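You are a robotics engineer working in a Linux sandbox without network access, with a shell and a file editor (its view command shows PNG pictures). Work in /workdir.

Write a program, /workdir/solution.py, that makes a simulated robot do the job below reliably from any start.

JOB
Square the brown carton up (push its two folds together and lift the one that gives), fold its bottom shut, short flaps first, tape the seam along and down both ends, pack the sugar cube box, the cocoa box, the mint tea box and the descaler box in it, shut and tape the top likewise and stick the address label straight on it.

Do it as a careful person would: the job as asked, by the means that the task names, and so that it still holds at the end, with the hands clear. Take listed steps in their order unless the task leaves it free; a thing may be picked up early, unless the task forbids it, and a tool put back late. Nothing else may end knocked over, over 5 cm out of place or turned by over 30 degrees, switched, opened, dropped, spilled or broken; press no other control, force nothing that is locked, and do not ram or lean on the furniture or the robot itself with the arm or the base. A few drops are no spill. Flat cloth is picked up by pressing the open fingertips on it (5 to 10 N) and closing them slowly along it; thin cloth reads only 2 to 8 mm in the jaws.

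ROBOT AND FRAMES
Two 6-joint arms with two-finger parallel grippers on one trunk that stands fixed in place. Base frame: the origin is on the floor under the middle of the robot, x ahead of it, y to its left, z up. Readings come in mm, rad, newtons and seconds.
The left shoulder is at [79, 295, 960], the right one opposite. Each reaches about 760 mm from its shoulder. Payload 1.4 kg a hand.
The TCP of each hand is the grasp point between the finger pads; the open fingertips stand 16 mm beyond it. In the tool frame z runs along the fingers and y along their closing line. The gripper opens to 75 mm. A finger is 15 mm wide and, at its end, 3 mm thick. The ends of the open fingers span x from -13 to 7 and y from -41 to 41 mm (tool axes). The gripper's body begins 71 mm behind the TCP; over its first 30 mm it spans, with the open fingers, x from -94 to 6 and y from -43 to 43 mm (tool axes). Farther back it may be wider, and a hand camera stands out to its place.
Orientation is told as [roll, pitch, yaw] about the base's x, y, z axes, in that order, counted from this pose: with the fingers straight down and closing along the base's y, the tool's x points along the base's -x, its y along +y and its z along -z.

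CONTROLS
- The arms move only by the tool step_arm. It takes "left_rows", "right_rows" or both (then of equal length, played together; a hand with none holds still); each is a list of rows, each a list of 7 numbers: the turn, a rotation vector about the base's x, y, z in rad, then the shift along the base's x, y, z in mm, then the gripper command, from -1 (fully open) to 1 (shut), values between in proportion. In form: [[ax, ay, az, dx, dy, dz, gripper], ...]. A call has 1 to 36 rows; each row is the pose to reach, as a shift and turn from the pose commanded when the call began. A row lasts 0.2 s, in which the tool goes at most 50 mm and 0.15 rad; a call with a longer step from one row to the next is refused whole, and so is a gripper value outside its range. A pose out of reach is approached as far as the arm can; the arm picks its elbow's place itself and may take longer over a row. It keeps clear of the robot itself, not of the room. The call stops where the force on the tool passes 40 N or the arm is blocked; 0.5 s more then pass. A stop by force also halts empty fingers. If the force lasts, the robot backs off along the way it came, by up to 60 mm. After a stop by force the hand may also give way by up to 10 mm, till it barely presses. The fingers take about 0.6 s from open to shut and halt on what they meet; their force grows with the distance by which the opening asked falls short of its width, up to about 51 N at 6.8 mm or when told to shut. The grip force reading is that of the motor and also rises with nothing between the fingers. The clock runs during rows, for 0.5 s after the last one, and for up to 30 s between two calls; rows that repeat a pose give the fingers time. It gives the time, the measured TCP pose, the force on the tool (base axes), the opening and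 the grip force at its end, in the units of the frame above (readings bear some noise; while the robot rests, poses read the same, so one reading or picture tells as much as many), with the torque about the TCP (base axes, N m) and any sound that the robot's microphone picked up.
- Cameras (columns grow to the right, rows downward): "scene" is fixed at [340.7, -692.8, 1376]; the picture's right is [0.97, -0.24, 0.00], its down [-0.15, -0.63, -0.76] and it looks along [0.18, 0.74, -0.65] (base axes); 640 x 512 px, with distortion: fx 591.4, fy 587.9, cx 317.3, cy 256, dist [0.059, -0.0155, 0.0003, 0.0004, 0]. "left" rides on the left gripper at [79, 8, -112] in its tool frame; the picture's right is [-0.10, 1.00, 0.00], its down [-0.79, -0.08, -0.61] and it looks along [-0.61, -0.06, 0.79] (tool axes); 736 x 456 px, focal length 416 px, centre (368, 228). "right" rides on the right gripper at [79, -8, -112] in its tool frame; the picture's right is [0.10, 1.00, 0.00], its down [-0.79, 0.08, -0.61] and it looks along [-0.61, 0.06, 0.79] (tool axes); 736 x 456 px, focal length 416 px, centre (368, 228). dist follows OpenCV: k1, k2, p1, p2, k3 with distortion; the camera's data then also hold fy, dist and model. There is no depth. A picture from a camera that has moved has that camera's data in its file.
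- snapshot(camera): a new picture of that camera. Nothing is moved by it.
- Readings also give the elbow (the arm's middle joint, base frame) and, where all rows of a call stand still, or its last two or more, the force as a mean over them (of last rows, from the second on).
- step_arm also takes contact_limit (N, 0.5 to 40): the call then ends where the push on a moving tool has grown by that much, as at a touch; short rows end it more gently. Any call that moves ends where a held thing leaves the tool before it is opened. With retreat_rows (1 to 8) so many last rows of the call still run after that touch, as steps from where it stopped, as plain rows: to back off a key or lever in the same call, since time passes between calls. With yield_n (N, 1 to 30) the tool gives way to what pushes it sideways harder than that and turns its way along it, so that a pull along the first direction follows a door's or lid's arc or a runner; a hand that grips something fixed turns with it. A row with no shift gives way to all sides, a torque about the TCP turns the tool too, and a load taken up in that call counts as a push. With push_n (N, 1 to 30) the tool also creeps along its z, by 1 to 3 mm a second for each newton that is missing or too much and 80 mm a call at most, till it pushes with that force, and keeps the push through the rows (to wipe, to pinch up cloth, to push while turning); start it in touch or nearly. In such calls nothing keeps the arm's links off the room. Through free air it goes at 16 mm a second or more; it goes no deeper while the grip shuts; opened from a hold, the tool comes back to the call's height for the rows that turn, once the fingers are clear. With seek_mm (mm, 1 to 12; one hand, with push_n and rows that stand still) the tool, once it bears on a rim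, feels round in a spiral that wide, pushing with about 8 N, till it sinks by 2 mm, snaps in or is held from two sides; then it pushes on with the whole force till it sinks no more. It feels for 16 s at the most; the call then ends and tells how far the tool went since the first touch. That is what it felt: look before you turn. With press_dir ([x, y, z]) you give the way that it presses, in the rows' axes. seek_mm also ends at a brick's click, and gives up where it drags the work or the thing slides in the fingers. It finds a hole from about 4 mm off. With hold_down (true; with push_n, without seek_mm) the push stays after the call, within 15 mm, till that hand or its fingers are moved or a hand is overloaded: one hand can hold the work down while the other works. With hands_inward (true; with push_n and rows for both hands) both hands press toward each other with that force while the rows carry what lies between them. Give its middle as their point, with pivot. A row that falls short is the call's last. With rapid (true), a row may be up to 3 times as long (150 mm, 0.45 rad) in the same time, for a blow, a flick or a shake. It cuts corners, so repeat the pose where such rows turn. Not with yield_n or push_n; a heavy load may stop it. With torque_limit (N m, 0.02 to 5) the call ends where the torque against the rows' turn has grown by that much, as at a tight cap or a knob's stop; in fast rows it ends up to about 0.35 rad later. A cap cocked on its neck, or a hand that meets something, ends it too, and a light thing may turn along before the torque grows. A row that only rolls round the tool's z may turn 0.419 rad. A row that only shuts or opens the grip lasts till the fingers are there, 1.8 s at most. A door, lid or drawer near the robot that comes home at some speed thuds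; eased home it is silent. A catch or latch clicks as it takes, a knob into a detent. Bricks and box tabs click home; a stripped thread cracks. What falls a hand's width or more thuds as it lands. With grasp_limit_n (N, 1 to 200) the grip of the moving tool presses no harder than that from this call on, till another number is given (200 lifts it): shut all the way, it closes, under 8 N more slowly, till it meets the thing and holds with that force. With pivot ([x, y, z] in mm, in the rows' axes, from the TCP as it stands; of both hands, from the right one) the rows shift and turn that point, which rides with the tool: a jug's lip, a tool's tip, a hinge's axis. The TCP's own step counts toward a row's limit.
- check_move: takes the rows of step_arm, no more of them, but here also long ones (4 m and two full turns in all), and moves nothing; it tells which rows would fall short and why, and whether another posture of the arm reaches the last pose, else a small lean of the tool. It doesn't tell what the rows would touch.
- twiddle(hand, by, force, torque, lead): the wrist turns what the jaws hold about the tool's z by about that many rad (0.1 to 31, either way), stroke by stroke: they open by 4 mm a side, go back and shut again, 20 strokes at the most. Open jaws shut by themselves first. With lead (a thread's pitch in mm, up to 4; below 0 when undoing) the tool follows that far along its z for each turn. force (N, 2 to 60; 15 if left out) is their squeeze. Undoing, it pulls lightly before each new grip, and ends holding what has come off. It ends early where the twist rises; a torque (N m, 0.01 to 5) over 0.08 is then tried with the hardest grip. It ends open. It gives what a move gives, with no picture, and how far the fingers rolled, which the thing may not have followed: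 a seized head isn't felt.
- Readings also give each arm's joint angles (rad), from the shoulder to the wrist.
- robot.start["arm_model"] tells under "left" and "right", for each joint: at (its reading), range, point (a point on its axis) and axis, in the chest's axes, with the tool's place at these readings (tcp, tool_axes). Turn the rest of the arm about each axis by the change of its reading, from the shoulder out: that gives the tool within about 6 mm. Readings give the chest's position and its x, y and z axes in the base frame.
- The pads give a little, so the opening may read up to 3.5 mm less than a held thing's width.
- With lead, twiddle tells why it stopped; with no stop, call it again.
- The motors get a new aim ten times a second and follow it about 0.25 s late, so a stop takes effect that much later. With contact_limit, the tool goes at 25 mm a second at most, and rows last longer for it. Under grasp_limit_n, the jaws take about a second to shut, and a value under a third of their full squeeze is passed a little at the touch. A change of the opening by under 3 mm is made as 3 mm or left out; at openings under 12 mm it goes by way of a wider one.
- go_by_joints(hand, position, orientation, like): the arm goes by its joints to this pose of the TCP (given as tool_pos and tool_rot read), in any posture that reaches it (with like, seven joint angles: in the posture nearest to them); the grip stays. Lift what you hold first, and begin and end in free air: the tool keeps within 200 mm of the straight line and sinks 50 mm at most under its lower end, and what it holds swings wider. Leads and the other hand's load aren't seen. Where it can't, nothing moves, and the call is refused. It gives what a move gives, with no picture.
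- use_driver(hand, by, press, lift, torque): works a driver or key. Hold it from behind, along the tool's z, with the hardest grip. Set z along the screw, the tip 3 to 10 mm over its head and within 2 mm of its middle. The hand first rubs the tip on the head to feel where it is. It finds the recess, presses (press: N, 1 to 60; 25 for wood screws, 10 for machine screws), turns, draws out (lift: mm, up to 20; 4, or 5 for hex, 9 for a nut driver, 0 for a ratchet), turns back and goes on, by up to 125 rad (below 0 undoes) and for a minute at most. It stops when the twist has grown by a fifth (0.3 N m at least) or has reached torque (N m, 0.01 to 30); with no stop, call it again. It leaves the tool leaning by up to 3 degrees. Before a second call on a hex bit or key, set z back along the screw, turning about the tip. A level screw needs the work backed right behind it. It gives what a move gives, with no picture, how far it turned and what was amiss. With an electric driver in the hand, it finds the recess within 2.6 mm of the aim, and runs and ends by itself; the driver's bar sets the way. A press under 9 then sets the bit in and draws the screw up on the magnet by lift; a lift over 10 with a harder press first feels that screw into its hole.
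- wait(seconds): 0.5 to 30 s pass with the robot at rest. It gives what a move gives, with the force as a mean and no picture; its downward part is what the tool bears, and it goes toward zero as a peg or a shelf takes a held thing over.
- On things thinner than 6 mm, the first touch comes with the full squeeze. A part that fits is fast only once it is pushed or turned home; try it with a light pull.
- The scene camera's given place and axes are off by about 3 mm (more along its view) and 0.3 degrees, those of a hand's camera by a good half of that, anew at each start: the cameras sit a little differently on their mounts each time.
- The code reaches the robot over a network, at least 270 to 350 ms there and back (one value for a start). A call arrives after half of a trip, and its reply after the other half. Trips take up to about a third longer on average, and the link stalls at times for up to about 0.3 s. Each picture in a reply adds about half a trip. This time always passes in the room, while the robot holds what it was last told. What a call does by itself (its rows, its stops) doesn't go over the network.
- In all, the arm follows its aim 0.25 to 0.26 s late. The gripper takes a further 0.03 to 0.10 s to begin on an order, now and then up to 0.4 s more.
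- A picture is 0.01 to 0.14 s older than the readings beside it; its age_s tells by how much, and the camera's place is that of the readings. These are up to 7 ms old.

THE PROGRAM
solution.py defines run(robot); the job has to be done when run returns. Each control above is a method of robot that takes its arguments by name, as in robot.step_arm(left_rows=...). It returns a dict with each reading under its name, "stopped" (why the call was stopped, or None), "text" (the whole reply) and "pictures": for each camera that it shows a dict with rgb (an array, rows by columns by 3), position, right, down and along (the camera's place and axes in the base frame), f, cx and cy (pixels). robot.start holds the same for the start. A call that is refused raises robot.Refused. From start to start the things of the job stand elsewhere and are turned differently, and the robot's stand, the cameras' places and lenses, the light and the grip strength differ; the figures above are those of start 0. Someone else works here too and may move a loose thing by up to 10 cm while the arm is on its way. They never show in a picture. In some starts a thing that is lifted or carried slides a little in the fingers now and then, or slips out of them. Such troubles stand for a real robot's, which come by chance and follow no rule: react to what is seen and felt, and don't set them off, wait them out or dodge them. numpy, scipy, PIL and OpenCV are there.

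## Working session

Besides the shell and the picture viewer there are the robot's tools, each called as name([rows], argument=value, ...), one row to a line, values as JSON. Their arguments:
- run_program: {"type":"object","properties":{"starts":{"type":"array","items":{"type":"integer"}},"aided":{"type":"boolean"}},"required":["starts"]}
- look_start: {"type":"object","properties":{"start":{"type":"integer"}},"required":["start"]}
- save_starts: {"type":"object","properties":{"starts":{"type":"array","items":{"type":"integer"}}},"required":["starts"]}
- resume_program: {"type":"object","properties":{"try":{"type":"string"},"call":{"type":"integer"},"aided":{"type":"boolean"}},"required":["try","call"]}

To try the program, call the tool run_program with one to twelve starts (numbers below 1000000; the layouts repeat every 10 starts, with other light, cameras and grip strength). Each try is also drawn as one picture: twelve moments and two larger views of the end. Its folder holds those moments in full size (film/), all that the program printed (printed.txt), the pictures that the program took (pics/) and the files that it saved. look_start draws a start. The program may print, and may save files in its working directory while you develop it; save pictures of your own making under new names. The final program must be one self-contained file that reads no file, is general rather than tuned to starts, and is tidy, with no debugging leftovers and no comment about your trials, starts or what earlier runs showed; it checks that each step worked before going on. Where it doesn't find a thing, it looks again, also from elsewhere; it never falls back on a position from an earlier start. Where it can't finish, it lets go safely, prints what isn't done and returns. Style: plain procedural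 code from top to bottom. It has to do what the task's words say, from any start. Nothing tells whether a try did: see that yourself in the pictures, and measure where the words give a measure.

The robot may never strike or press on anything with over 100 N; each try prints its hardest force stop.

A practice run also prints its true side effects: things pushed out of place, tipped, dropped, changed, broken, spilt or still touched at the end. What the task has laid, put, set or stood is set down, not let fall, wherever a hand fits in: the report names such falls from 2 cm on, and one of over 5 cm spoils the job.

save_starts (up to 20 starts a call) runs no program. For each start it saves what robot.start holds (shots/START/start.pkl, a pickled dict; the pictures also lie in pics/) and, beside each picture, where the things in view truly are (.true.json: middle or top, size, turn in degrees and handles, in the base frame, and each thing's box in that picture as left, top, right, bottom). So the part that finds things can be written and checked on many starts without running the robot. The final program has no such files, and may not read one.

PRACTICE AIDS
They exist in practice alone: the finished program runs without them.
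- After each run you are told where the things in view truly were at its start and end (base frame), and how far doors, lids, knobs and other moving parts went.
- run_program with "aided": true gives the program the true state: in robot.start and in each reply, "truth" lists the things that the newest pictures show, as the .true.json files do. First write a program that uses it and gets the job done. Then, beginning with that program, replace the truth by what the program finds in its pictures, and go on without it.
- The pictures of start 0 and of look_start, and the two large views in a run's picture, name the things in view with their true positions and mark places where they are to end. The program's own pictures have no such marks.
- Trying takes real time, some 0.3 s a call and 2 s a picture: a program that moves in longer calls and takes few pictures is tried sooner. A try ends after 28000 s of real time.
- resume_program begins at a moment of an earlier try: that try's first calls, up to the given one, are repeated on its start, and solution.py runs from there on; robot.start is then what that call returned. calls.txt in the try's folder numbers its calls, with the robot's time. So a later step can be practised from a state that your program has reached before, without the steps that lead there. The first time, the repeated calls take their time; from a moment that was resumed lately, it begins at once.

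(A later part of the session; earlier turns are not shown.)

```bash
cd /workdir && cat main.py dev.py exp.py; cat brief.sh op.sh tr.sh mk.sh
```

```text
#### The job
def begin(robot):
    G.robot=robot; G.last=robot.start; G.errors={'left':np.zeros(18),'right':np.zeros(18),'scene':np.zeros(6)}
    G.sent,G.q,G.aim,G.lag,G.trim,G.park,G.things,G.held,G.load,G.weight=({} for _ in range(10))
    G.opening={h:75. for h in SIDE}; G.adrift=set(); G.heard=''
    G.gains={name:np.full(3,1/80) for name in('scene',*SIDE)}; G.carton=G.sought=None; G.outcomes=[]; G.taped=False
    G.sizes={name:np.array(size,float) for name,(_,size) in BOXES.items()}
    for h in SIDE: forget_aim(h); release(h)
    p=snap('scene'); G.drawings=np.zeros_like(p['open']); choose_parking(p)
CLOSING=[('fold the far long flap',fold_long,1),('fold the near long flap',fold_long,-1),('turn the tape gun',turn_gun),('tape the seam',tape)]
JOB=[('calibrate',calibrate),('find the things',survey),('open the carton',open_folds),('square the carton',overbend),('turn the bottom up',tumble,False),('fold the short bottom flaps',fold_short,rad(152)),*CLOSING,
    ('lay the carton down',tumble,True),('stand the carton up',stand_up),('splay the short top flaps',splay),
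    *[(f'pack the {name}',pack,name) for name in BOXES],('fold the short top flaps',fold_short,rad(132)),*CLOSING,('put the tape gun back',return_gun),('peel the label off',peel_label),('stick the label on',stick_label)]
def give_way(*ways):
    """Shift the hands by the first of these ways that the arms can go."""
    for way in ways:
        try: move(10,**{h:toward(h,G.aim[h],d) for h,d in way.items()}); return
        except Trouble:
            for h in way: anchor(h)
def free_hands():
    """Stop pressing, let go of a flap, back off, and put back what the hands still hold."""
    for h in SIDE:
        if h in G.adrift: anchor(h)
        held=G.held[h]
        if held and held.name!='label' and width(h)<12: G.things[held.name]=held.source; G.sought=held.name; release(h)
    busy=[h for h in SIDE if abs(G.q[h]-G.park[h]).max()>0.01]
    if busy: give_way({h:miss(h) for h in busy})
    for h in busy:
        if not G.held[h] and G.opening[h]==0 and width(h)>1: grip(h,min(75,width(h)+14),grasp_limit_n=200)
        give_way({h:EZ*45 if G.held[h] else G.aim[h][:3,2]*-45},{h:EZ*45},{h:EX*30+EZ*30})
    for h in SIDE:
        if G.held[h] and G.held[h].name!='label': lay(h,G.held[h].source)
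    park()
def recover():
    """After a step has gone wrong, look at everything anew and bring the carton back if it has been moved."""
    free_hands(); before=G.carton
    if not G.things: return
    see_carton(before,*G.outcomes); scene=snap('scene')
    for name in set(G.things)&{'label',*BOXES}:
        M=locate(name,[scene],G.things[name],*USUAL[name][1:])
        if M is not None: G.things[name]=M; compare(name)
    if G.sought in G.things: find(G.sought,scene); G.sought=None
    square=abs(G.carton.skew-PI/2)<0.2 and lying(G.carton)==lying(before) and abs(before.skew-PI/2)<0.2
    if square and not G.held['left'] and not alike(middle(),middle(before),30,0.2): slide(middle(before))
def attempt(name,step,arguments):
    """Try a step a few times. Tells whether it worked."""
    for G.tries in range(4):
        try:
            if G.tries: recover()
            step(*arguments); expect(); return True
        except (Trouble,G.robot.Refused) as trouble: print(f'Could not {name}: {trouble}.'); log('TROUBLE',trouble,[(fr.name,fr.lineno) for fr in traceback.extract_tb(trouble.__traceback__)][1:-1])
    return False
def run(robot):
    begin(robot)
    for done,(name,step,*arguments) in enumerate(JOB):
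        if attempt(name,step,arguments): continue
        attempt('free the hands',free_hands,()); print('Not done:',', '.join(name for name,*_ in JOB[done:])); return
    print('The carton is packed, taped and labelled.')

import pickle,os,time,traceback
np.set_printoptions(precision=1,suppress=True,linewidth=220)
LOGF=[]; PICS=[]; DEV=SimpleNamespace(n=0,truth={},stage='',sup={})
def log(*a):
    if not LOGF: LOGF.append(open('dbg.txt','w'))
    print(*a,file=LOGF[0],flush=True)
class Spy:
    def __init__(s,r): s.r=r; s.start=r.start; s.Refused=getattr(r,'Refused',KeyError)
    def __getattr__(s,name):
        def call(**k):
            DEV.n+=1; r=getattr(s.r,name)(**k)
            if name=='snapshot': DEV.truth={t['name']:t for t in r.get('truth',[])}; return r
            extra=[l for l in r['text'].split('\n') if not l.startswith(('left_','right_','chest','clock','left joints','right joints'))]
            hs=[h for h in SIDE if h+'_rows' in k or k.get('hand')==h]; old=G.last; G.last=r
            log(f'#{DEV.n} t={r["clock"]:.0f}',*[f'{h[0].upper()} {here(h)[:3,3]} e={miss(h)} F={np.array(r.get(h+"_mean force",r[h+"_wrist_force"]))} w={width(h)};' for h in hs],extra or '')
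            G.last=old; return r
        return call
def keep_picture(p):
    if 'keep' in vars(DEV): PICS.append(dict(n=DEV.n,stage=DEV.stage,p={k:v for k,v in p.items() if k!='open'},open=np.packbits(p['open']),truth=DEV.truth,G=pickle.dumps({k:v for k,v in vars(G).items() if k not in('robot','drawings')})))
def dump(): pickle.dump(PICS,open('log.pkl','wb'))
def save(name):
    pickle.dump((DEV.n,{k:v for k,v in vars(G).items() if k!='robot'}),open(f'st_{name}.pkl','wb')); log('SAVED',name,'call',DEV.n)
def load(robot,path):
    DEV.n,d=pickle.load(open('/workdir/runs/'+path+'.pkl','rb')); vars(G).update(d); G.robot=Spy(robot)
    G.heard=''; G.tries=0; G.taped=False
    if 'homes' not in d: G.homes=dict(G.things); G.homes['tape gun']=G.gun_home; G.sought=None
def true_carton(truth,c):
    t={k.replace('brown carton','').strip():v for k,v in truth.items() if k.startswith('brown carton')}; skew=c.skew; fl=c.flaps.copy()
    for n in ('left wall','right wall'):
        if n in t: skew=rad(t[n]['now'])
    if 'back wall' in t: skew=PI-rad(t['back wall']['now'])
    keys=['','right wall','back wall','left wall']+[f'{n} {e} flap' for e in('bottom','top') for n in('front','right','back','left')]
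    for i,k in enumerate(keys[4:]):
        if k in t: fl[i]=rad(t[k]['now'])
    P=panels(carton(np.eye(4),skew,fl)).mean(1); idx=[i for i,k in enumerate(keys) if k in t]
    if len(idx)<3: return None
    A=P[idx]; B=np.array([t[keys[i]]['centre'] for i in idx]); R,_=Rotation.align_vectors(B-B.mean(0),A-A.mean(0))
    return carton(pose(B.mean(0)-R.apply(A.mean(0)),R.as_matrix()),skew,fl)
def true_thing(truth,name):
    t=truth.get({'tape gun':'red tape gun','label':'address label'}.get(name,name))
    if t is None: return None
    M=pose(t['centre'],Rz(rad(t['yaw'])))
    return M@pose([141.5,-51,0]) if name=='tape gun' else M@pose([0,0,0],Rz(PI/2)) if name=='label' else M
def compare(*a):
    try: compare_(*a)
    except Exception as e: log('  compare failed',e)
def compare_(name,c=None):
    d=np.degrees
    if name=='carton':
        c=c or G.carton; t=true_carton(DEV.truth,c); M=middle(c); out=['  SEE carton',M[:3,3].round(),round(d(azimuth(M[:3,1]))),'sk',round(d(c.skew)),d(c.flaps).round().astype(int)]
        if t: N=middle(t); out+=['err',M[:3,3]-N[:3,3],round(d(azimuth(M[:3,1])-azimuth(N[:3,1])),1),'true sk',round(d(t.skew)),d(t.flaps).round().astype(int),'tilt',round(d(apart(pose([0,0,0],inv(N)[:3,:3]@t.frame[:3,:3]),pose([0,0,0],inv(M)[:3,:3]@c.frame[:3,:3]))[1]))]
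        return log(*out)
    M=G.things[name]; N=true_thing(DEV.truth,name)
    log('  SEE',name,M[:3,3].round(),round(d(azimuth(M[:3,0]))),*([] if N is None else ['err',(inv(N)@M)[:3,3],round((d(azimuth((inv(N)@M)[:3,0]))+90)%180-90,1)]))
def worst_lack(h,way,w,things,given,ends):
    out=[]
    for n,q in enumerate(np.concatenate([np.linspace(a,b,20) for a,b in zip(way,way[1:])])):
        c=clearances(h,q,w,things); d=np.minimum(28,np.min([gaps+50*abs(q-end).max() for gaps,end in zip(given,ends)],0))-3-c; out.append((d.max(),n,d.argmax(),c[d.argmax()]))
    d,n,k,c=max(out); return '' if d<5 else f"({(list(G.things)+['trunk']+['carton']*bool(G.carton)+['table','arm'])[k]} gap {c:.0f} at {n/20:.1f})"
import glob
CASES={'110_start4*/st_1':2}; LAST=99; RETRY=1
def run(robot):
    DEV.keep=1; first=0; last=LAST
    try:
        if robot.start['clock']>5:
            found={p[14:-4]:v for k,v in CASES.items() for p in glob.glob('/workdir/runs/'+k+'.pkl')}
            def unlike(k):
                r=pickle.load(open('/workdir/runs/'+k+'.pkl','rb'))[1]['last']
                return abs(r['clock']-robot.start['clock'])/3+sum(norm(np.subtract(r[h+'_tool_pos'],robot.start[h+'_tool_pos'])) for h in SIDE)
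            case=min(found,key=unlike); load(robot,case); log('CASE',case,unlike(case)); first=int(case.split('_')[-1])+1; last=found[case]; hook(case)
        else: begin(Spy(robot))
        for i,(name,step,*args) in list(enumerate(JOB))[first:last+1]:
            DEV.stage=i; log('==',i,name,'%.0fs'%time.process_time(),time.strftime('%H:%M:%S'))
            if not RETRY: step(*args)
            elif not attempt(name,step,args): attempt('free the hands',free_hands,()); break
            save(str(i))
        log('== END',time.strftime('%H:%M:%S'))
    except Exception: log(traceback.format_exc(limit=-4))
    dump()
def hook(case): pass
# the log without calls and plain ratings
D=${2:-$(ls -dt runs/*/ | head -1)}; echo $D
grep -v -e '^#.*; $' -e 'best of rated 1.00' -e '^SAVED' -e '^  locate' -e '^  adjust' -e 'lack 0$' -e '^  errors' $D/dbg.txt | tr -s ' ' | cut -c1-${1:-200}
sed -n '/^== 2 /,/^== 3 /p' runs/$1/dbg.txt | tr -s ' ' | grep -v -e 'best of rated 1.00' -e locate -e 'fold_lean' -e 'SEE [a-z]* [bct]' -e 'SEE label' -e 'lack 0' -e '^ carton'| sed 's/ F=[^]]*]//g;s/ w=0.0;//g' | cut -c1-170
# tape runs of a try, compactly: $1 run, $2 stage
sed -n "/== $2 tape/,/^SAVED/p" runs/$1/dbg.txt | grep -v 'route\|best of\|locate\|^  carton' | awk '/straddle/{on=1} on{print} /seam \[/{on=0}' | sed 's/ w=[0-9.]*;//g; s/heard: //' | tr -s ' ' | cut -c1-${3:-150}
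cat core.py sight.py steps.py main.py dev.py exp.py > solution.py
```

```bash
cd /workdir && cat sight.py | cut -c1-400 | sed -n 1,215p
```

```text
#### The things
CARD=3.2
# The angle of a flap that is held down level.
SHUT=PI/2
BOXES={'sugar cube box':('blue',(88,52,36)),'cocoa box':('red',(90,50,40)),'mint tea box':('green',(75,54,40)),'descaler box':('yellow',(80,46,30))}
# The gun's frame has its origin in the roller, x from the handle to the roller and z along the roller.
HUB=np.array([-105.5,59,0])
GUN_BALLS=np.array([(0,0,0,30),(-50,15,0,38),(-105,59,0,62),(-180,32,0,22),(-230,32,0,22),(-280,32,0,22)],float)
GUN_SOLIDS=[block((-295,20,-15),(-160,45,15)),block((-60,-14,-29),(14,45,29)),*[ap(pose(HUB,Rz(a)),block((-51,-21,-29),(51,21,29))) for a in np.arange(4)*PI/4]]
GUN_RED=[block((-295,22,-13),(-165,43,13)),HUB+[(36*np.cos(a),36*np.sin(a),26) for a in np.arange(20)*PI/10]]
# The leaflet's frame lies in the middle of its front edge, the label's in its middle.
LEAFLET=slab(np.array([0,-210,0]),(134,0,265),(0,420,0),(2,0,-1))
LABEL=block((-57,-38,-0.2),(57,38,0.2))
FEEDER=block((-35,-61,-75),(86,61,0))
def appearance(name):
    """A thing's colour, the parts that show it, and the height of its frame."""
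    if name in BOXES:
        size=G.sizes[name]; return BOXES[name][0],[block(-size/2,size/2)],TABLE+size[2]/2
    return {'tape gun':('red',GUN_RED,779),'label':('white',[LABEL],825),'leaflet':('white',[LEAFLET],TABLE)}[name]
def solids(name):
    """Slabs that hold a thing, where it stands."""
    if name=='tape gun': parts=GUN_SOLIDS
    elif name=='beyond the boxes': parts=[block((250,0,0),(700,60,95))]
    elif name=='label': parts=[FEEDER,LABEL]
    elif name=='feeder': parts=[FEEDER]
    else: parts=appearance(name)[1]
    return ap(G.things[name],parts)
def carton(frame,skew,flaps):
    """A state of the carton.

    The frame lies in the middle of the front wall's outside, with x along that wall, y from bottom to top and z inward.
    The skew is the angle between front and side wall. The flaps are front, right, back and left, first at the bottom.
    """
    return SimpleNamespace(frame=frame,skew=skew,flaps=np.array(flaps,float))
def centre(c): return np.array([75*np.cos(c.skew),0,CARD+75*np.sin(c.skew)])
def panels(c):
    """The four walls and eight flaps as slabs."""
    side=np.array([np.cos(c.skew),0,np.sin(c.skew)])*150; folds=np.array([[-105,0,CARD],[105,0,CARD]]); folds=np.r_[folds,folds[::-1]+side]
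    slabs=np.zeros((12,8,3))
    for i,(a,b) in enumerate(zip(folds,np.roll(folds,-1,0))):
        along=unit(b-a); out=np.array([along[2],0,-along[0]]); half=47. if i%2 else 50.5
        slabs[i]=slab(a-EY*half,b-a,EY*2*half,out*CARD)
        for k,end in((i,-EY),(i+4,EY)):
            cos,sin=np.cos(c.flaps[k]),np.sin(c.flaps[k]); face=out*cos+end*sin
            slabs[4+k]=slab(a+along*3+end*half+(out-face)*CARD/2,b-a-6*along,(end*cos-out*sin)*76.3,face*CARD)
    return ap(c.frame,slabs)
def middle(c=None):
    """Upright frame in the carton's middle, with y along its long walls toward the robot's left."""
    c=c or G.carton; y=unit(c.frame[:3,0]*[1,1,0]); y*=np.sign(y[1])
    return pose(ap(c.frame,centre(c)),np.c_[np.cross(y,EZ),y,EZ])
def placed(M,c=None):
    """The carton as it would be with its middle at M."""
    c=c or G.carton; return carton(M@inv(middle(c))@c.frame,c.skew,c.flaps)
def lying(c): return abs(c.frame[2,1])<0.5
def upper_flaps(c):
    """Numbers of the flaps at the upper end of the standing carton: the near and far long one, the left and right short one."""
    first=0 if c.frame[2,1]<0 else 4; at=ap(inv(middle(c)),panels(carton(c.frame,c.skew,np.zeros(8))).mean(1))[4+first:8+first]
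    return first+np.array([at[:,0].argmin(),at[:,0].argmax(),at[:,1].argmax(),at[:,1].argmin()])
def folded(flaps,angle,c=None):
    """The carton as it would be with these flaps at this angle."""
    c=carton(**vars(c or G.carton)); c.flaps[flaps]=angle; return c
def flat(frame): return carton(frame,rad(2.2),np.zeros(8))

#### Pictures
# Shares of red, green and blue once a camera is balanced so that the card reads CARD_COLOUR.
CARD_COLOUR=np.array([1.25,1.03,0.77])
HUES={'white':(.325,.333,.342),'card':(.41,.338,.252),'tape':(.5,.335,.165),'red':(.55,.23,.22),'yellow':(.46,.39,.15),'green':(.23,.46,.31),'blue':(.17,.29,.54),'teal':(.15,.41,.44)}
# For each colour, the mix of the channels in which its edges stand out.
CONTRAST={'white':(0,0,.4),'card':(1,0,-1),'red':(1,-1,0),'yellow':(.5,.5,-1),'green':(-.5,1,-.5),'blue':(-.5,-.5,1)}
def mount(h):
    """Nominal pose of a hand's camera in its tool frame."""
    along=unit([-0.61,-0.06*SIDE[h],0.79]); down=unit(np.cross(along,[-0.1*SIDE[h],1,0]))
    return pose([79,8*SIDE[h],-112],np.c_[np.cross(down,along),down,along])
def camera_pose(p,errors=None):
    e=G.errors[p['name']] if errors is None else errors
    return p['given']@nudge(e) if p['name']=='scene' else posed(p['name'],p['joints'],e)@p['given']@nudge(e[12:])
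def project(p,points):
    Q=ap(inv(p['pose']),points); z=np.maximum(Q[...,2],5); x=Q[...,0]/z; y=Q[...,1]/z
    k1,k2,p1,p2,k3=p.get('dist',np.zeros(5)); r=np.minimum(x*x+y*y,1.5); g=1+r*(k1+r*(k2+r*k3))
    x,y=x*g+2*p1*x*y+p2*(r+2*x*x),y*g+p1*(r+2*y*y)+2*p2*x*y
    return np.stack([x*p['f']+p['cx'],y*p.get('fy',p['f'])+p['cy']],-1)-0.5
def depth(p,points): return ap(inv(p['pose']),points)[...,2]
def lookup(image,pixels):
    """The image's values at these pixels; zero beyond its border."""
    u=np.rint(pixels).astype(int); size=np.array(image.shape[1::-1]); v=np.clip(u,0,size-1)
    return image[v[...,1],v[...,0]]*(u==v).all(-1)
def paint(p,parts,balls=()):
    """Where convex parts and balls show in a picture."""
    mask=np.zeros(p['rgb'].shape[:2],'u1')
    for part in parts:
        if depth(p,part).min()>15: cv2.fillConvexPoly(mask,cv2.convexHull(np.clip(project(p,part),-5e3,5e3).astype('i4')),1)
    for ball in balls:
        z=depth(p,ball[:3])
        if z>ball[3]: cv2.circle(mask,project(p,ball[:3]).astype(int).tolist(),int(1.15*ball[3]*p['f']/z),1,-1)
    return mask
def arm_shadow(p,h,q):
    """What an arm and its load hide in a picture."""
    M=posed(h,q); parts=hand_parts(width(h)); balls=carried(h,M)
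    if p['name']==h: parts=parts[:7]
    else: balls=np.r_[balls,links(h,q),[np.r_[shoulder(h),55]]]
    return paint(p,[ap(M,part) for part in parts],balls)
def snap(name):
    """A new picture, with its camera's true pose and the pixels that the arms leave open."""
    p=G.robot.snapshot(camera=name)['pictures'][name]; p['name']=name; p['given']=pose(p['position'],np.c_[p['right'],p['down'],p['along']])
    if name in SIDE: p['given']=inv(reading(name))@p['given']; p['joints']=joints(name)
    p['pose']=camera_pose(p); grow=9 if name=='scene' else 21
    p['open']=cv2.dilate(sum(arm_shadow(p,h,joints(h)) for h in SIDE),np.ones((grow,grow),'u1'))==0
    keep_picture(p)
    return p
def balanced(p,blur): return cv2.GaussianBlur(p['rgb'].astype('f4'),(0,0),blur)*G.gains[p['name']].astype('f4')
def coloured(p,colour):
    """Where a picture has this colour."""
    image=balanced(p,1.)+0.03; shares=image/image.sum(2,keepdims=True)
    nearest=cdist(shares.reshape(-1,3),list(HUES.values())).argmin(1).reshape(shares.shape[:2]); names=list(HUES)
    if colour=='white': return (nearest==0)&(image.min(2)>1.25)
    return np.isin(nearest,[names.index(n) for n in(('card','tape') if colour=='card' else(colour,))])
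def share(p,colour,parts):
    """How much of what a picture shows of these parts has this colour."""
    inside=(paint(p,parts)>0)&p['open']; return coloured(p,colour)[inside].sum()/(inside.sum()+1)
def outline(p,parts,step):
    """Points along the outline of convex parts: the corners that each lies between, how far along, and its outward normal."""
    corners=np.concatenate(parts); pixels=project(p,corners); first=np.cumsum([0]+[len(part) for part in parts])
    hulls=[a+cv2.convexHull(pixels[a:b].astype('f4'),returnPoints=False)[:,0] for a,b in zip(first,first[1:])]
    i=np.concatenate(hulls); j=np.concatenate([np.roll(hull,-1) for hull in hulls]); run=pixels[j]-pixels[i]
    normals=np.c_[run[:,1],-run[:,0]]/np.maximum(norm(run,axis=1,keepdims=True),1e-9)
    counts=np.rint(norm(corners[j]-corners[i],axis=1)/step).astype(int); edge=np.repeat(np.arange(len(i)),counts)
    t=np.concatenate([(np.arange(n)+0.5)/max(n,1) for n in counts])[:,None]; points=corners[i[edge]]*(1-t)+corners[j[edge]]*t
    keep=depth(p,points)>40; starts=np.cumsum([0]+[len(hull) for hull in hulls[:-1]])
    for out in(1.5,3,6):
        beyond=(project(p,points)+normals[edge]*out)@normals.T-(normals*pixels[i]).sum(1)
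        keep&=np.maximum.reduceat(beyond,starts,axis=1).min(1)>0
    return i[edge][keep],j[edge][keep],t[keep],normals[edge][keep]
def between(parts,i,j,t):
    corners=np.concatenate(parts); return corners[i]*(1-t)+corners[j]*t
def search(pictures,colour,shape,span,step,turns):
    """The slide (dx, dy, turn) at which shape(dx, dy, turn) best frames the colour."""
    maps=[(p,coloured(p,colour)*p['open'],p['open']) for p in pictures]; best=np.zeros(3)
    for span,step,turns in((span,step,turns),(step*1.5,step/2,np.linspace(-1,1,5)*np.ptp(turns)/len(turns))):
        grid=np.array([(x,y,0) for x,y in product(np.arange(-span,span+1,step),repeat=2)]); found=[]
        for turn in best[2]+turns:
            parts=shape(best[0],best[1],turn); score=np.zeros(len(grid))
            for p,mask,seen in maps:
                i,j,t,normals=outline(p,parts,8); some=slice(None,None,1+len(i)//70); points=between(parts,i,j,t)[some]
                if not len(points): continue
                out=normals[some]@p['pose'][:3,:2].T*step*0.8
                inner,outer=(project(p,grid[:,None]+points+side*out) for side in(-1,1))
                both=lookup(seen,inner)&lookup(seen,outer)
                score+=(both*(lookup(mask,inner)*1.2-0.2-lookup(mask,outer))).mean(1)
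            found.append((score.max(),*(best[:2]+grid[score.argmax(),:2]),turn))
        best=np.array(max(found)[1:])
    return best
def edges(contrast,pixels,normals,radius):
    """Along each normal, the place where the contrast falls most steeply, and whether it is an edge."""
    offsets=np.arange(-radius-1,radius+1.1,0.5); at=(pixels[:,None]+normals[:,None]*offsets[:,None]).astype('f4')
    profile=cv2.remap(contrast,at[...,0],at[...,1],cv2.INTER_LINEAR,borderMode=cv2.BORDER_REPLICATE)
    fall=profile[:,:-4]-profile[:,4:]; offsets=offsets[2:-2]
    k=np.clip((fall*(1-0.3*abs(offsets)/radius)).argmax(1),1,len(offsets)-2); a,b,c=(fall[np.arange(len(k)),k+d] for d in(-1,0,1))
    offset=offsets[k]+0.25*np.clip((a-c)/np.minimum(a-2*b+c,-1e-6),-2,2)
    return pixels+normals*offset[:,None],b>0.07
def refine(pictures,colour,shape,start,spread,radii):
    """Fit shape(*x) to the edges in the pictures, x being within about spread of start; the radii of the search are in mm.

    Returns x, the share of the outline that is in view, the share of that which meets an edge, and how well x is known.
    """
    contrasts=[balanced(p,0.7)@np.float32(CONTRAST[colour]) for p in pictures]; x=np.array(start,float)
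    def misfit(x,matches):
        parts=shape(*x); off=np.concatenate([((project(p,between(parts,*where))-edge)*normals).sum(1)/slack for p,where,edge,normals,slack in matches])
        return np.r_[np.sign(off)*np.sqrt(np.log1p(off**2)),(x-start)/spread]
    for radius in radii:
        parts=shape(*x); matches=[]; whole=seen=0; step=np.clip(np.ptp(np.concatenate(parts),axis=0).max()/30,3,7)
        for p,contrast in zip(pictures,contrasts):
            i,j,t,normals=outline(p,parts,step); points=between(parts,i,j,t); pixels=project(p,points); whole+=len(i)
            shown=lookup(p['open'],pixels+normals*3)&lookup(p['open'],pixels-normals*3); seen+=shown.sum()
            if not shown.any(): continue
            reach=max(2.5,radius*p['f']/np.median(depth(p,points)))
            edge,real=edges(contrast,pixels,normals,reach); ok=shown&real&lookup(p['open'],edge)
            matches.append((p,(i[ok],j[ok],t[ok]),edge[ok],normals[ok],reach/4))
        if sum(len(m[2]) for m in matches)<12: return SimpleNamespace(x=x,seen=seen/max(whole,1),agree=0.,known=np.diag(1/np.square(spread)))
        fit=least_squares(misfit,x,x_scale=spread,max_nfev=12,args=(matches,)); x=fit.x
    return SimpleNamespace(x=x,seen=seen/whole,agree=(abs(fit.fun[:-len(x)])<1.33).sum()/seen,known=fit.jac.T@fit.jac)
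def doubt(fit):
    """Standard error of a fitted slide, in mm on a lever of 100 mm."""
    return norm(np.sqrt(np.diag(np.linalg.inv(fit.known))[:3])*[1,1,100])
def without(p,parts): return dict(p,open=p['open']&(cv2.dilate(paint(p,parts),np.ones((5,5),'u1'))==0))
def behind_things(p,place,spared='carton'):
    """The picture with those pixels shut that things nearer than a place may hide."""
    parts=[part for name in G.things if name!=spared for part in solids(name)]+list(panels(G.carton) if spared!='carton' else [])
    return without(p,[part for part in parts if norm(part.mean(0)-p['pose'][:3,3])<norm(place-p['pose'][:3,3])])
def locate(name,pictures,guess,span,turn):
    """A thing's pose within span and turn of a guess, or None."""
    colour,parts,height=appearance(name); guess=shift(guess,EZ*(height-guess[2,3])); pivot=np.concatenate(parts).mean(0)
    def shape(*x): return [ap(slid(guess,*x,pivot),part) for part in parts]
    size=np.ptp(np.concatenate(parts),axis=0).max(); step=20 if name=='leaflet' else 9
    if name=='label': pictures=[without(p,solids('leaflet')) for p in pictures]
    start=search(pictures,colour,shape,span,step,np.linspace(-turn,turn,3+int(turn*size/step/1.5)))
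    pictures=[behind_things(p,ap(slid(guess,*start,pivot),pivot),name) for p in pictures]
    fit=refine(pictures,colour,shape,start,[30,30,0.4],(step*1.2,step/2,3,2))
    fill=max(share(p,colour,shape(*fit.x)) for p in pictures)
    log('  locate',name,[p['name'] for p in pictures],fit.x,'seen %.2f agree %.2f fill %.2f doubt %.1f'%(fit.seen,fit.agree,fill,doubt(fit)))
    if fit.agree>(0.6 if name in BOXES else 0.45) and fill>0.45 and fit.seen>0.3 and doubt(fit)<4: return slid(guess,*fit.x,pivot)
    return None
def hidden(p,points,slabs):
    """Which points lie behind one of the slabs in a picture."""
    behind=np.zeros(points.shape[:-1],bool)
    for s in slabs:
        axes=np.linalg.inv(s[[4,2,1]]-s[0]); eye=(p['pose'][:3,3]-s[0])@axes; ray=(points-s[0])@axes-eye+1e-9; a,b=-eye/ray,(1-eye)/ray
        behind|=np.minimum(a,b).max(-1)<np.minimum(np.maximum(a,b).min(-1),0.997)
    return behind
def rims(slabs):
    """Points along the three free edges of each of these flaps."""
    corners=(slabs[:,[0,2,6,4]]+slabs[:,[1,3,7,5]])/2; t=np.linspace(0.1,0.9,16)[:,None]
    return corners[:,:3,None]*(1-t)+corners[:,1:,None]*t
def flap_support(p,c,flap,turns):
    """For each of these angles of a flap, the length of its rim that a picture bears out less the length that it belies."""
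```

```bash
cd /workdir && cat sight.py | cut -c1-400 | sed -n 216,400p
```

```text
    points=rims(np.array([panels(folded(flap,turn,c))[4+flap] for turn in turns])); pixels=project(p,points); others=np.delete(panels(c),4+flap,0)
    run=pixels[:,:,-1:]-pixels[:,:,:1]; length=norm(run,axis=3); normals=run[...,::-1]*[1,-1]/length[...,None]
    at=pixels[...,None,:]+normals[...,None,:]*np.array([-2,0,2.])[:,None]; card=lookup(coloured(p,'card'),at).any(-1); at=at.reshape(-1,3,2).astype('f4')
    profile=cv2.remap(np.log(balanced(p,0.8).sum(2)+0.6),at[...,0],at[...,1],cv2.INTER_LINEAR); a,b,d=profile.T.reshape(3,*card.shape)
    edge=np.minimum(np.maximum(abs(a-d),1.5*(np.minimum(a,d)-b))/0.2,1)*card
    near=cv2.polylines(np.zeros(p['open'].shape,'u1'),project(p,rims(others[4:])[:,:,[0,-1]]).reshape(-1,2,2).clip(-5e3,5e3).astype('i4'),False,1,7)
    shown=lookup(p['open']&(near==0),pixels)&~hidden(p,points,others)
    return (shown*(edge-0.3)*length).mean(2).sum(1)*depth(p,c.frame[:3,3])/p['f']
def fit_carton(pictures,c,span,rigid=False):
    """Fit a state of the carton to the pictures: its place, its skew unless that is known and, where it stands, its upper flaps."""
    loose=[] if lying(c) else [flap for flap in upper_flaps(c) if c.flaps[flap]!=SHUT]; place=ap(c.frame,centre(c))
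    def state(dx,dy,turn,skew=0.,*bends):
        new=carton(slid(c.frame,dx,dy,turn,centre(c)),max(c.skew+skew,0.03),c.flaps); new.flaps[loose[:len(bends)]]+=bends
        return new
    def shape(*x): return panels(state(*x))
    def cover(x):
        """Card within the outline less all else within it, in square mm."""
        parts=shape(*x); return sum((paint(p,parts)*weight).sum() for p,weight in zip(pictures,weights))/len(pictures)
    pictures=[behind_things(p,place) for p in pictures]
    for p in pictures:
        if p['name']=='scene': p['open']&=~G.drawings
    weights=[(coloured(p,'card')*2.-1)*p['open']*(depth(p,middle()[:3,3])/p['f'])**2 for p in pictures]
    x=max(np.zeros(4),np.r_[search(pictures,'card',shape,span,14,np.linspace(-0.7,0.7,15)),0],key=cover); spread=[30,30,0.3,0.002 if rigid else 0.1]
    if lying(c) and not rigid: x[3]=max(np.arange(-0.4,0.41,0.1),key=lambda skew: cover([*x[:3],skew])-700*abs(skew))
    x=np.r_[refine(pictures,'card',shape,x,spread,(14,7)).x,np.zeros(len(loose))]
    for k,flap in enumerate(loose):
        bends=np.arange(-0.12,0.13,0.03) if c.flaps[flap]==G.carton.flaps[flap] else np.arange(-1.6,2.3,0.03)-c.flaps[flap]
        support=sum(flap_support(p,state(*x),flap,c.flaps[flap]+bends) for p in pictures)
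        x[4+k]=bends[np.argmax(support-np.minimum(100*abs(bends),20+20*abs(bends)))]
        DEV.sup[k]=support
    fit=refine(pictures,'card',shape,x,spread+[0.03]*len(loose),(7,4,2.5))
    fit.carton=state(*fit.x); fit.cover=cover(fit.x); fit.good=fit.agree>0.6 and fit.seen>0.35 and doubt(fit)<3
    log('  carton',[p['name'] for p in pictures],fit.x[:2],np.degrees(fit.x[2:]),'seen %.2f agree %.2f doubt %.1f cover %.0f'%(fit.seen,fit.agree,doubt(fit),fit.cover))
    return fit

#### Looking
# Where things are first looked for, how far round that, and by how much they may be turned.
USUAL={'leaflet':((710,-80),160,0.45),'tape gun':((630,-440),170,0.6),'label':((630,220),170,0.7),**{name:((440,240),240,PI/2) for name in sorted(BOXES,reverse=True)}}
def looking(h,target,heading,elevation,distance,row=110,roll=0.):
    """Tool pose whose camera has the target in this row, above the fingers."""
    along=Rz(heading)@Ry(elevation)@EX; right=Rz(heading)@EY
    R=np.c_[right,np.cross(along,right),along]@Rz(roll)@Rx(np.arctan2(row-228,416))
    return pose(target-along*distance,R)@inv(mount(h))
def overlook(h,target,distance,aside=0.,elevation=1.15):
    """A picture of the target from a free pose of a hand, or None where there is none."""
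    things=obstacles(); heading=azimuth(target-shoulder(h))+aside
    ways=product(np.arange(-1.2,1.21,0.3),np.arange(-0.45,0.31,0.15),(1,1.2,0.85,1.45))
    for turn,rise,scale in sorted(ways,key=lambda way: abs(way[0])*0.4+abs(way[1])+abs(way[2]-1)):
        M=looking(h,target,heading+turn,elevation+rise,distance*scale)
        if room(h,M)>0.1 and M[0,3]>180 and M[2,3]>TABLE+120 and clearances(h,angles(h,M),75,things).min()>25:
            travel(**{h:M},openings={h:75}); return snap(h)
    return None
def glances(h,target,distance):
    """Pictures of the surroundings of a place, each from elsewhere."""
    for offset,aside,scale in(((0,0),0,1),((0,0),0.7,1.3),((80,0),-0.7,1.3),((-80,80),0,1.3),((-80,-80),0,1.3),((80,80),0,1.3)):
        p=overlook(h,target+np.r_[offset,0],distance*scale,aside)
        if p is not None: yield p
def find(name,scene=None):
    """Find a thing in a picture of the scene, or else with a hand's camera."""
    place,span,turn=USUAL[name]; guess=G.things.get(name,pose([*place,TABLE])); h='right' if name in('tape gun','leaflet') else 'left'
    target=ap(guess,np.concatenate(appearance(name)[1]).mean(0)); M=locate(name,[scene or snap('scene')],guess,span,turn)
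    if M is None:
        for p in glances(h,target,350):
            M=locate(name,[p],guess,span,turn)
            if M is not None: break
    require(M is not None,f'the {name} is not to be seen'); G.things[name]=M; compare(name)
def spot(name,h):
    """Take a thing's place anew from a hand close over it. It must still be about where it was."""
    M=locate(name,[snap(h)],G.things[name],20,0.2); G.sought=name
    require(M is not None and alike(M,G.things[name],25,0.25),f'the {name} is not where it was'); G.things[name]=M; compare(name)
def inspect(name,h,point,distance):
    """Take a thing's place anew from a hand's camera that looks at a point of it."""
    for _ in range(3):
        before=G.things[name]; p=overlook(h,ap(before,point),distance); require(p is not None,f'the {name} is out of reach')
        M=locate(name,[p],before,60,0.45)
        if M is None: park(h); find(name); continue
        G.things[name]=M; compare(name)
        if norm(ap(M,point)-ap(before,point))<40: return
    raise Trouble(f'the {name} is not to be seen from near')
def see_carton(*states,span=130,retreat=True):
    """Find the carton, which is in one of these states. Where it is hidden and the arms may retreat, look again and from elsewhere."""
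    def judge(pictures):
        fit=max((fit_carton(pictures,c,span,not retreat) for c in states),key=lambda fit: fit.cover+2e4*fit.agree)
        if fit.good: G.carton=fit.carton; compare('carton')
        return fit.good
    if judge([snap('scene')]) or not retreat: return
    park(); scene=snap('scene')
    if judge([scene]): return
    for h in SIDE:
        for p in glances(h,ap(states[0].frame,centre(states[0])),450):
            if judge([scene,p]): return
        park(h)
    raise Trouble('the carton is not to be seen')
def confirm_carton():
    """With the hands about to touch it, check that the carton has not been moved meanwhile."""
    fit=fit_carton([snap('scene')],G.carton,130,True); same=alike(middle(fit.carton),middle(),8+3*G.tries,0.07+0.02*G.tries); compare('carton',fit.carton)
    require(same or not fit.good and fit.seen<0.5,'the carton is not where it was')
def choose_parking(p):
    """For each arm, the posture out of the way that hides least of the table from the scene camera."""
    table=paint(p,[block((280,-430,TABLE),(660,330,TABLE+150))])
    postures=[np.r_[swing,bends,PI/2,0] for swing in(-0.9,-1.4,-0.4) for bends in((0,1.7,1.2),(-0.5,2.1,1.2))]
    for h in SIDE: G.park[h]=min(postures,key=lambda q: (arm_shadow(p,h,q)&table).sum()+400*abs(q[0]+0.9))
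def survey():
    """Find the flat carton and all the other things."""
    park(); p=snap('scene'); G.drawings=np.zeros_like(p['open']); G.things.clear()
    see_carton(G.carton or flat(pose([470,-30,TABLE],Rz(-PI/2))),span=200); G.carton=flat(G.carton.frame); balance(p,G.carton)
    for name in USUAL: find(name,p)
    G.homes=dict(G.things); G.table_front=np.concatenate([panels(G.carton),*map(solids,BOXES)])[...,0].min()
    G.things['beyond the boxes']=pose([0,max(G.things[name][1,3] for name in BOXES)+120,TABLE])
    drawn=coloured(p,'card')&(paint(p,solids('leaflet'))>0)
    G.drawings=cv2.dilate(drawn.astype('u1'),np.ones((5,5),'u1'))>0
def balance(p,c):
    """Set a camera's colours by the card."""
    G.gains[p['name']]=CARD_COLOUR/np.median(p['rgb'][(paint(p,panels(c))>0)&p['open']],0)

#### Calibration
# Expected size of an arm's errors: six joint offsets, then shift and turn of its base and of its camera.
ARM_SPREAD=np.array([2.5,6,6,8,6,8,10,5,4,1.5,3,1.5,2,2,3,0.8,0.8,0.8])
SCENE_SPREAD=np.array([3,3,6,1,1,1])
def aloft(h,q):
    """Whether a hand is well above all that stands on the table, and over the middle of it."""
    points=ap(forward(h,q),np.concatenate(hand_parts(75)))
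    return points[:,2].min()>TABLE+100 and 170<points[:,0].min() and points[:,0].max()<630 and (points[:,1]*SIDE[h]).min()>-280
def calibration_views(h,p,count):
    """Postures from which a hand's camera sees the flat carton, chosen to tell most about the arm's errors."""
    random=np.random.default_rng(1); parts=panels(G.carton); options=[]
    for _ in range(4000):
        target=ap(G.carton.frame,[*random.uniform([0,-70],[150,70]),0])
        turn,*way=random.uniform([-1.7,0.7,230,70,-0.9],[1.7,1.7,430,150,0.9])
        M=looking(h,target,azimuth(target-shoulder(h))+turn,*way)
        if room(h,M)<0.12 or not aloft(h,angles(h,M)): continue
        q=angles(h,M); view=dict(p,pose=M@mount(h)); i,j,t,normals=outline(view,parts,20); points=between(parts,i,j,t); pixels=project(view,points)
        shown=lookup(p['open'],pixels)
        def moved(camera): return ((project(dict(p,pose=camera),points)-pixels)*normals).sum(1)[shown]
        own=np.array([moved(view['pose']@nudge(d)) for d in np.eye(6)])
        if shown.mean()<0.4 or np.linalg.eigvalsh(own@own.T)[0]<0.04: continue
        effect=np.array([moved(posed(h,q,G.errors[h]+d)@mount(h)@nudge(d[12:])) for d in np.diag(ARM_SPREAD)/10])
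        options.append((q,effect@effect.T*3))
        if len(options)==80: break
    known=np.eye(18); chosen=[]
    for _ in range(min(count,len(options))):
        q,gain=options.pop(np.argmax([np.linalg.slogdet(known+gain)[1] for _,gain in options])); known=known+gain; chosen.append(q)
    return chosen
def resect(p,radii):
    """A camera's pose in the flat carton's frame from one picture, with the weights that it deserves; or None."""
    given=inv(G.carton.frame)@p['pose']; parts=panels(flat(np.eye(4)))
    fit=refine([p],'card',lambda *x: ap(p['pose']@inv(given@nudge(x)),parts),np.zeros(6),[40]*6,radii)
    if fit.agree<0.7: return None
    noise=np.linalg.inv(fit.known)*(2.5/4)**-2+np.diag([.5,.5,.5,1,1,1])*(0.02 if p['name']=='scene' else 0.3)
    return p,given@nudge(fit.x),np.linalg.cholesky(np.linalg.inv(noise)).T*0.6
def adjust(sightings):
    """Fit the errors of both arms and of the scene camera, and the carton's place, to all the sightings."""
    def misfit(x):
        errors=dict(zip(('left','right','scene'),np.split(x[:42],[18,36]))); back=inv(slid(G.carton.frame,*x[42:44],x[44]/200)); terms=[]
        for p,seen,weights in sightings:
            E=inv(seen)@back@camera_pose(p,errors[p['name']]); terms.append(weights@np.r_[E[:3,3],rotvec(E[:3,:3])*200])
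        return np.concatenate(terms+[x/np.r_[ARM_SPREAD,ARM_SPREAD,SCENE_SPREAD,30,30,30]])
    fit=least_squares(misfit,np.r_[G.errors['left'],G.errors['right'],G.errors['scene'],0,0,0],loss='cauchy' if len(sightings)>6 else 'soft_l1',f_scale=2.5,max_nfev=15); x=fit.x
    G.errors=dict(zip(('left','right','scene'),np.split(x[:42],[18,36]))); G.carton=flat(slid(G.carton.frame,*x[42:44],x[44]/200))
    for h in SIDE: G.aim[h]=posed(h,G.q[h])
    log('  adjust',len(sightings),'rms %.2f'%np.sqrt(np.mean(fit.fun**2)))
def calibrate():
    """Learn where the arms and cameras truly are by looking at the flat carton from many postures."""
    G.errors={'left':np.zeros(18),'right':np.zeros(18),'scene':np.zeros(6)}; park(); first=snap('scene')
    darkest=first['rgb'].min(2); G.gains['scene']=2.25/np.median(first['rgb'][darkest>np.percentile(darkest,93)],0)
    G.carton=G.carton or flat(pose([470,-30,TABLE],Rz(-PI/2))); see_carton(G.carton,span=200); G.carton=flat(G.carton.frame); balance(first,G.carton)
    sightings=[s for s in[resect(behind_things(first,G.carton.frame[:3,3]),(6,4,2.5))] if s]
    for h in('right','left'):
        views=calibration_views(h,snap(h),12); before=len(sightings); log('  views',len(views))
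        while views:
            q=views.pop(np.argmin([abs(q-G.q[h]).max() for q in views]))
            if not all(aloft(h,between) for between in np.linspace(G.q[h],q,10)): travel(**{h:posed(h,np.array([0.3,0.2,1.5,1.2,PI/2,0]))})
            travel(**{h:posed(h,q)}); p=snap(h)
            if len(sightings)==before: balance(p,G.carton)
            sighting=resect(p,(40,24,12,6,3,2))
            if sighting:
                sightings.append(sighting); balance(p,G.carton)
                if len(sightings)-before<4: adjust(sightings)
        park(h); require(len(sightings)-before>=6,f'the {h} camera did not find the carton often enough'); adjust(sightings)
    fit=fit_carton([snap('scene')],G.carton,130); log('  errors',G.errors)
    require(not fit.good or alike(fit.carton.frame,G.carton.frame,8,0.04),'the carton has been moved')
```

```bash
cd /workdir && ls runs | tail -30; ls runs/126_start57; sh op.sh 126_start57 | head -70
```

```text
110_start42
110_start43
110_start44
110_start45
110_start46
110_start47
110_start48
110_start49
111_start44
112_start45
113_start44
114_start44
115_start44
116_start44
117_start45
121_start47
122_start47
123_start47
124_start47
125_start47
126_start50
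126_start51
126_start52
126_start53
126_start54
126_start55
126_start56
126_start57
126_start58
126_start59
calls.txt
dbg.txt
film
film.png
log.pkl
pics
printed.txt
solution.py
st_0.pkl
st_1.pkl
== 2 open the carton 21s 11:50:36
 best of rated -0.04 @4 take_folds.<locals>.<lambda>
#63 t=136 L [566.5 85.6 850.2] e=[ 0.2 0. -0.1] 
#64 t=140 R [ 514.2 -304.1 855.4] e=[-0.2 0.6 2.4] 
 SEE carton [ 514. -107. 756.] 82 sk 2 [0 0 0 0 0 0 0 0] err [-3. 0.4 -0.2] 0.2 true sk 2 [0 0 0 0 0 0 0 0] tilt 0
#66 t=143 L [565.3 85.3 777.1] e=[-1. -0.3 1.9] R [ 514.1 -304.4 778.6] e=[-0.4 0.3 1.5] 
#67 t=145 L [563.9 85.2 771.4] e=[-2.6 -0.3 -4.1] R [ 513.3 -304.4 777.3] e=[-1.3 0.3 0.2] 
#68 t=146 L [565.3 85.3 772.4] e=[-1.2 -0.3 -3. ] 
#69 t=147 L [568.2 86.2 774.6] e=[ 1.9 0.6 -0.7] 
#70 t=150 L [569.4 84.6 767.9] e=[ 3.3 0. 18.7] R [ 514.3 -303.6 765.3] e=[-0.2 0.1 10.3] 
 table 7.706877169422228 10.992769040050346 0.4 0.2
#71 t=151 L [568.5 87.6 767.8] e=[13.3 -4.3 17.5] R [ 516.7 -303.9 772.3] e=[ 2.1 -0.2 -1.7] 
#72 t=153 R [ 513.5 -303.8 771.7] e=[-1.2 -0.1 -2.3] 
#73 t=154 R [ 512.6 -302.8 772.7] e=[-2.1 0.9 -1.4] 
#74 t=155 R [ 513. -302.8 773.4] e=[-1.7 0.9 -0.7] 
#75 t=158 L [562.9 72.9 769.3] e=[13.1 6.3 12. ] R [ 516.7 -289.2 777. ] e=[ 1.4 -8.7 -0.3] 
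 contact 3.204591619272671
#76 t=160 L [565.2 81.2 768.7] e=[ 7.1 -1.3 12.5] R [ 518. -304.9 774.2] e=[ 3.8 -0.3 3.5] 
#77 t=163 L [561.2 68.7 769.9] e=[11.3 1.9 12.6] R [ 514.9 -287.6 774.2] e=[-0.5 -7. 0.1] 
 contact 0.4284755529343389
#78 t=164 L [553.7 55.1 770.4] e=[12.2 3.5 11.7] R [ 514.4 -274.4 776.5] e=[-0.2 -9.6 -1.2] 
 folds 317.90942617004174
TROUBLE the fingers missed the folds [('open_folds', 831), ('take_folds', 806), ('check_folds', 809)]
#79 t=166 L [556.2 56.8 771. ] e=[1.9 1.8 0.3] R [ 517.8 -275.7 782.5] e=[ 3.5 -1. 6.1] 
#80 t=167 L [541.4 81.4 800.7] e=[-2. 1.9 -6.2] 
#81 t=169 R [ 505.4 -293.2 816.2] e=[ 1.3 -0.1 0. ] 
 route left 1 3 lack 1 
#82 t=175 L [ 232.2 523.4 1007. ] e=[ 1. -0.9 2.8] 
#83 t=180 R [ 118.4 -567.4 1003.7] e=[-4. -2.4 3.6] 
 SEE carton [515. -89. 756.] 84 sk 2 [0 0 0 0 0 0 0 0]
 best of rated -0.23 @4 take_folds.<locals>.<lambda>
#86 t=192 L [519.6 109.4 852.6] e=[ 2.8 -0.3 2.4] 
#87 t=196 R [ 482.4 -279.4 857. ] e=[4.4 2.9 3.2] 
 SEE carton [515. -89. 756.] 83 sk 2 [0 0 0 0 0 0 0 0] err [-3.2 0. -0.2] 0.1 true sk 2 [0 0 0 0 0 0 0 0] tilt 0
#89 t=200 L [526.9 105.2 799.1] e=[10.4 -5. 24.3] R [ 479.2 -281.6 783.9] e=[1.1 0.7 6. ] 
#90 t=201 L [522.8 93.5 794.4] e=[ 6.1 -17.3 19.9] R [ 477.3 -282.4 775.6] e=[-1.1 -0.1 -2.4] 
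#91 t=202 L [517.7 102.8 773. ] e=[ 0.8 -7.4 -2.1] R [ 479.2 -282.7 778.3] e=[ 0.9 -0.3 0.5] 
#92 t=203 L [518. 104. 773.9] e=[ 1.1 -6.1 -1.2] 
#93 t=206 L [521.3 100.8 768.5] e=[ 4.6 -8.6 19.7] R [ 477.5 -280.9 763.9] e=[-1. 0.6 10. ] 
 table 8.749472276684452 9.734444285907733 0.4 0.0
#94 t=208 L [520.3 101.7 768.5] e=[ 14.4 -14.7 15. ] R [ 479.2 -280.9 771.2] e=[ 0.7 0.5 -2.4] 
#95 t=209 R [ 478.8 -281.5 771.4] e=[ 0.3 -0.2 -2.3] 
#96 t=210 R [ 478.5 -280.7 774.2] e=[0.1 0.7 0.5] 
#97 t=213 L [519.8 97.8 768.5] e=[18. 5.2 8.1] R [ 476.3 -263.1 776.3] e=[-3.2 -3.6 -0.7] 
 contact 2.9466775942803913
#98 t=215 L [521.2 103. 767.6] e=[12.5 -3.7 8.9] R [ 476.5 -283.1 772.1] e=[-1.7 -0.8 1.5] 
#99 t=217 L [519.6 98.4 767.9] e=[17.9 6. 7.4] R [ 478.1 -262. 775.9] e=[-1.4 -2.2 1.8] 
 contact 2.610281453287868
#100 t=220 L [521.7 102.9 767.3] e=[13.1 -3.8 8.6] R [ 478.8 -283.7 770.9] e=[ 0.7 -1.4 2.8] 
#101 t=222 L [519.5 98.8 767.5] e=[17.8 6.4 7. ] R [ 475.5 -262.4 771.1] e=[-4. -2.6 -0.3] 
 contact -2.153550812682555
#102 t=224 L [521.4 103. 767.2] e=[12.7 -3.6 8.4] R [ 478.2 -283.5 774. ] e=[-0. -1.2 3.7] 
#103 t=227 L [519.7 99. 767.4] e=[17.9 6.7 6.8] R [ 480.8 -261.8 776.1] e=[ 1.4 -2. 2.5] 
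 contact 2.8656225227367162
#104 t=229 L [521.9 104.2 767.1] e=[13.3 -2.4 8.4] R [ 479.2 -282.8 770.7] e=[ 1. -0.5 3.4] 
#105 t=232 L [518.3 97.1 767.2] e=[23.9 18.7 4.5] R [ 478.9 -260.2 774.1] e=[ -0.4 -15.4 -0.6] 
 folds 346.5145481847658
#106 t=234 L [472.5 40.5 767.2] e=[12.3 15.5 -6.6] R [ 475. -186.1 798.4] e=[ 0.2 -0. 3. ] 
 folds 208.465422075146
TROUBLE the fingers missed the folds [('open_folds', 835), ('check_folds', 809)]
#107 t=235 L [471.7 44.5 766. ] e=[-1.4 3.8 -1.3] R [ 475.8 -185.1 802.5] e=[0.8 1. 4.1] 
#108 t=237 L [449.1 86.1 768.5] e=[-19.1 15. -31.9] 
#109 t=239 R [ 474.4 -214.2 833.7] e=[-0.6 -0.3 -0. ] 
#110 t=245 L [211.2 522.9 988.1] e=[-21.7 -2.3 -16.8] 
#111 t=249 R [ 120.5 -566.2 1001.4] e=[-1.9 -1. 1.3] 
 SEE carton [506. -62. 755.] 89 sk 2 [0 0 0 0 0 0 0 0]
 best of rated -0.05 @6 take_folds.<locals>.<lambda>
#114 t=261 L [447.6 156.6 816.4] e=[-18.2 22.7 -34. ] 
#115 t=266 R [ 468.7 -259.2 856.5] e=[ 3.7 -1.1 2.6] 
 SEE carton [506. -63. 756.] 89 sk 2 [0 0 0 0 0 0 0 0] err [-3.4 0.4 -0.3] 0.1 true sk 2 [0 0 0 0 0 0 0 0] tilt 0
```

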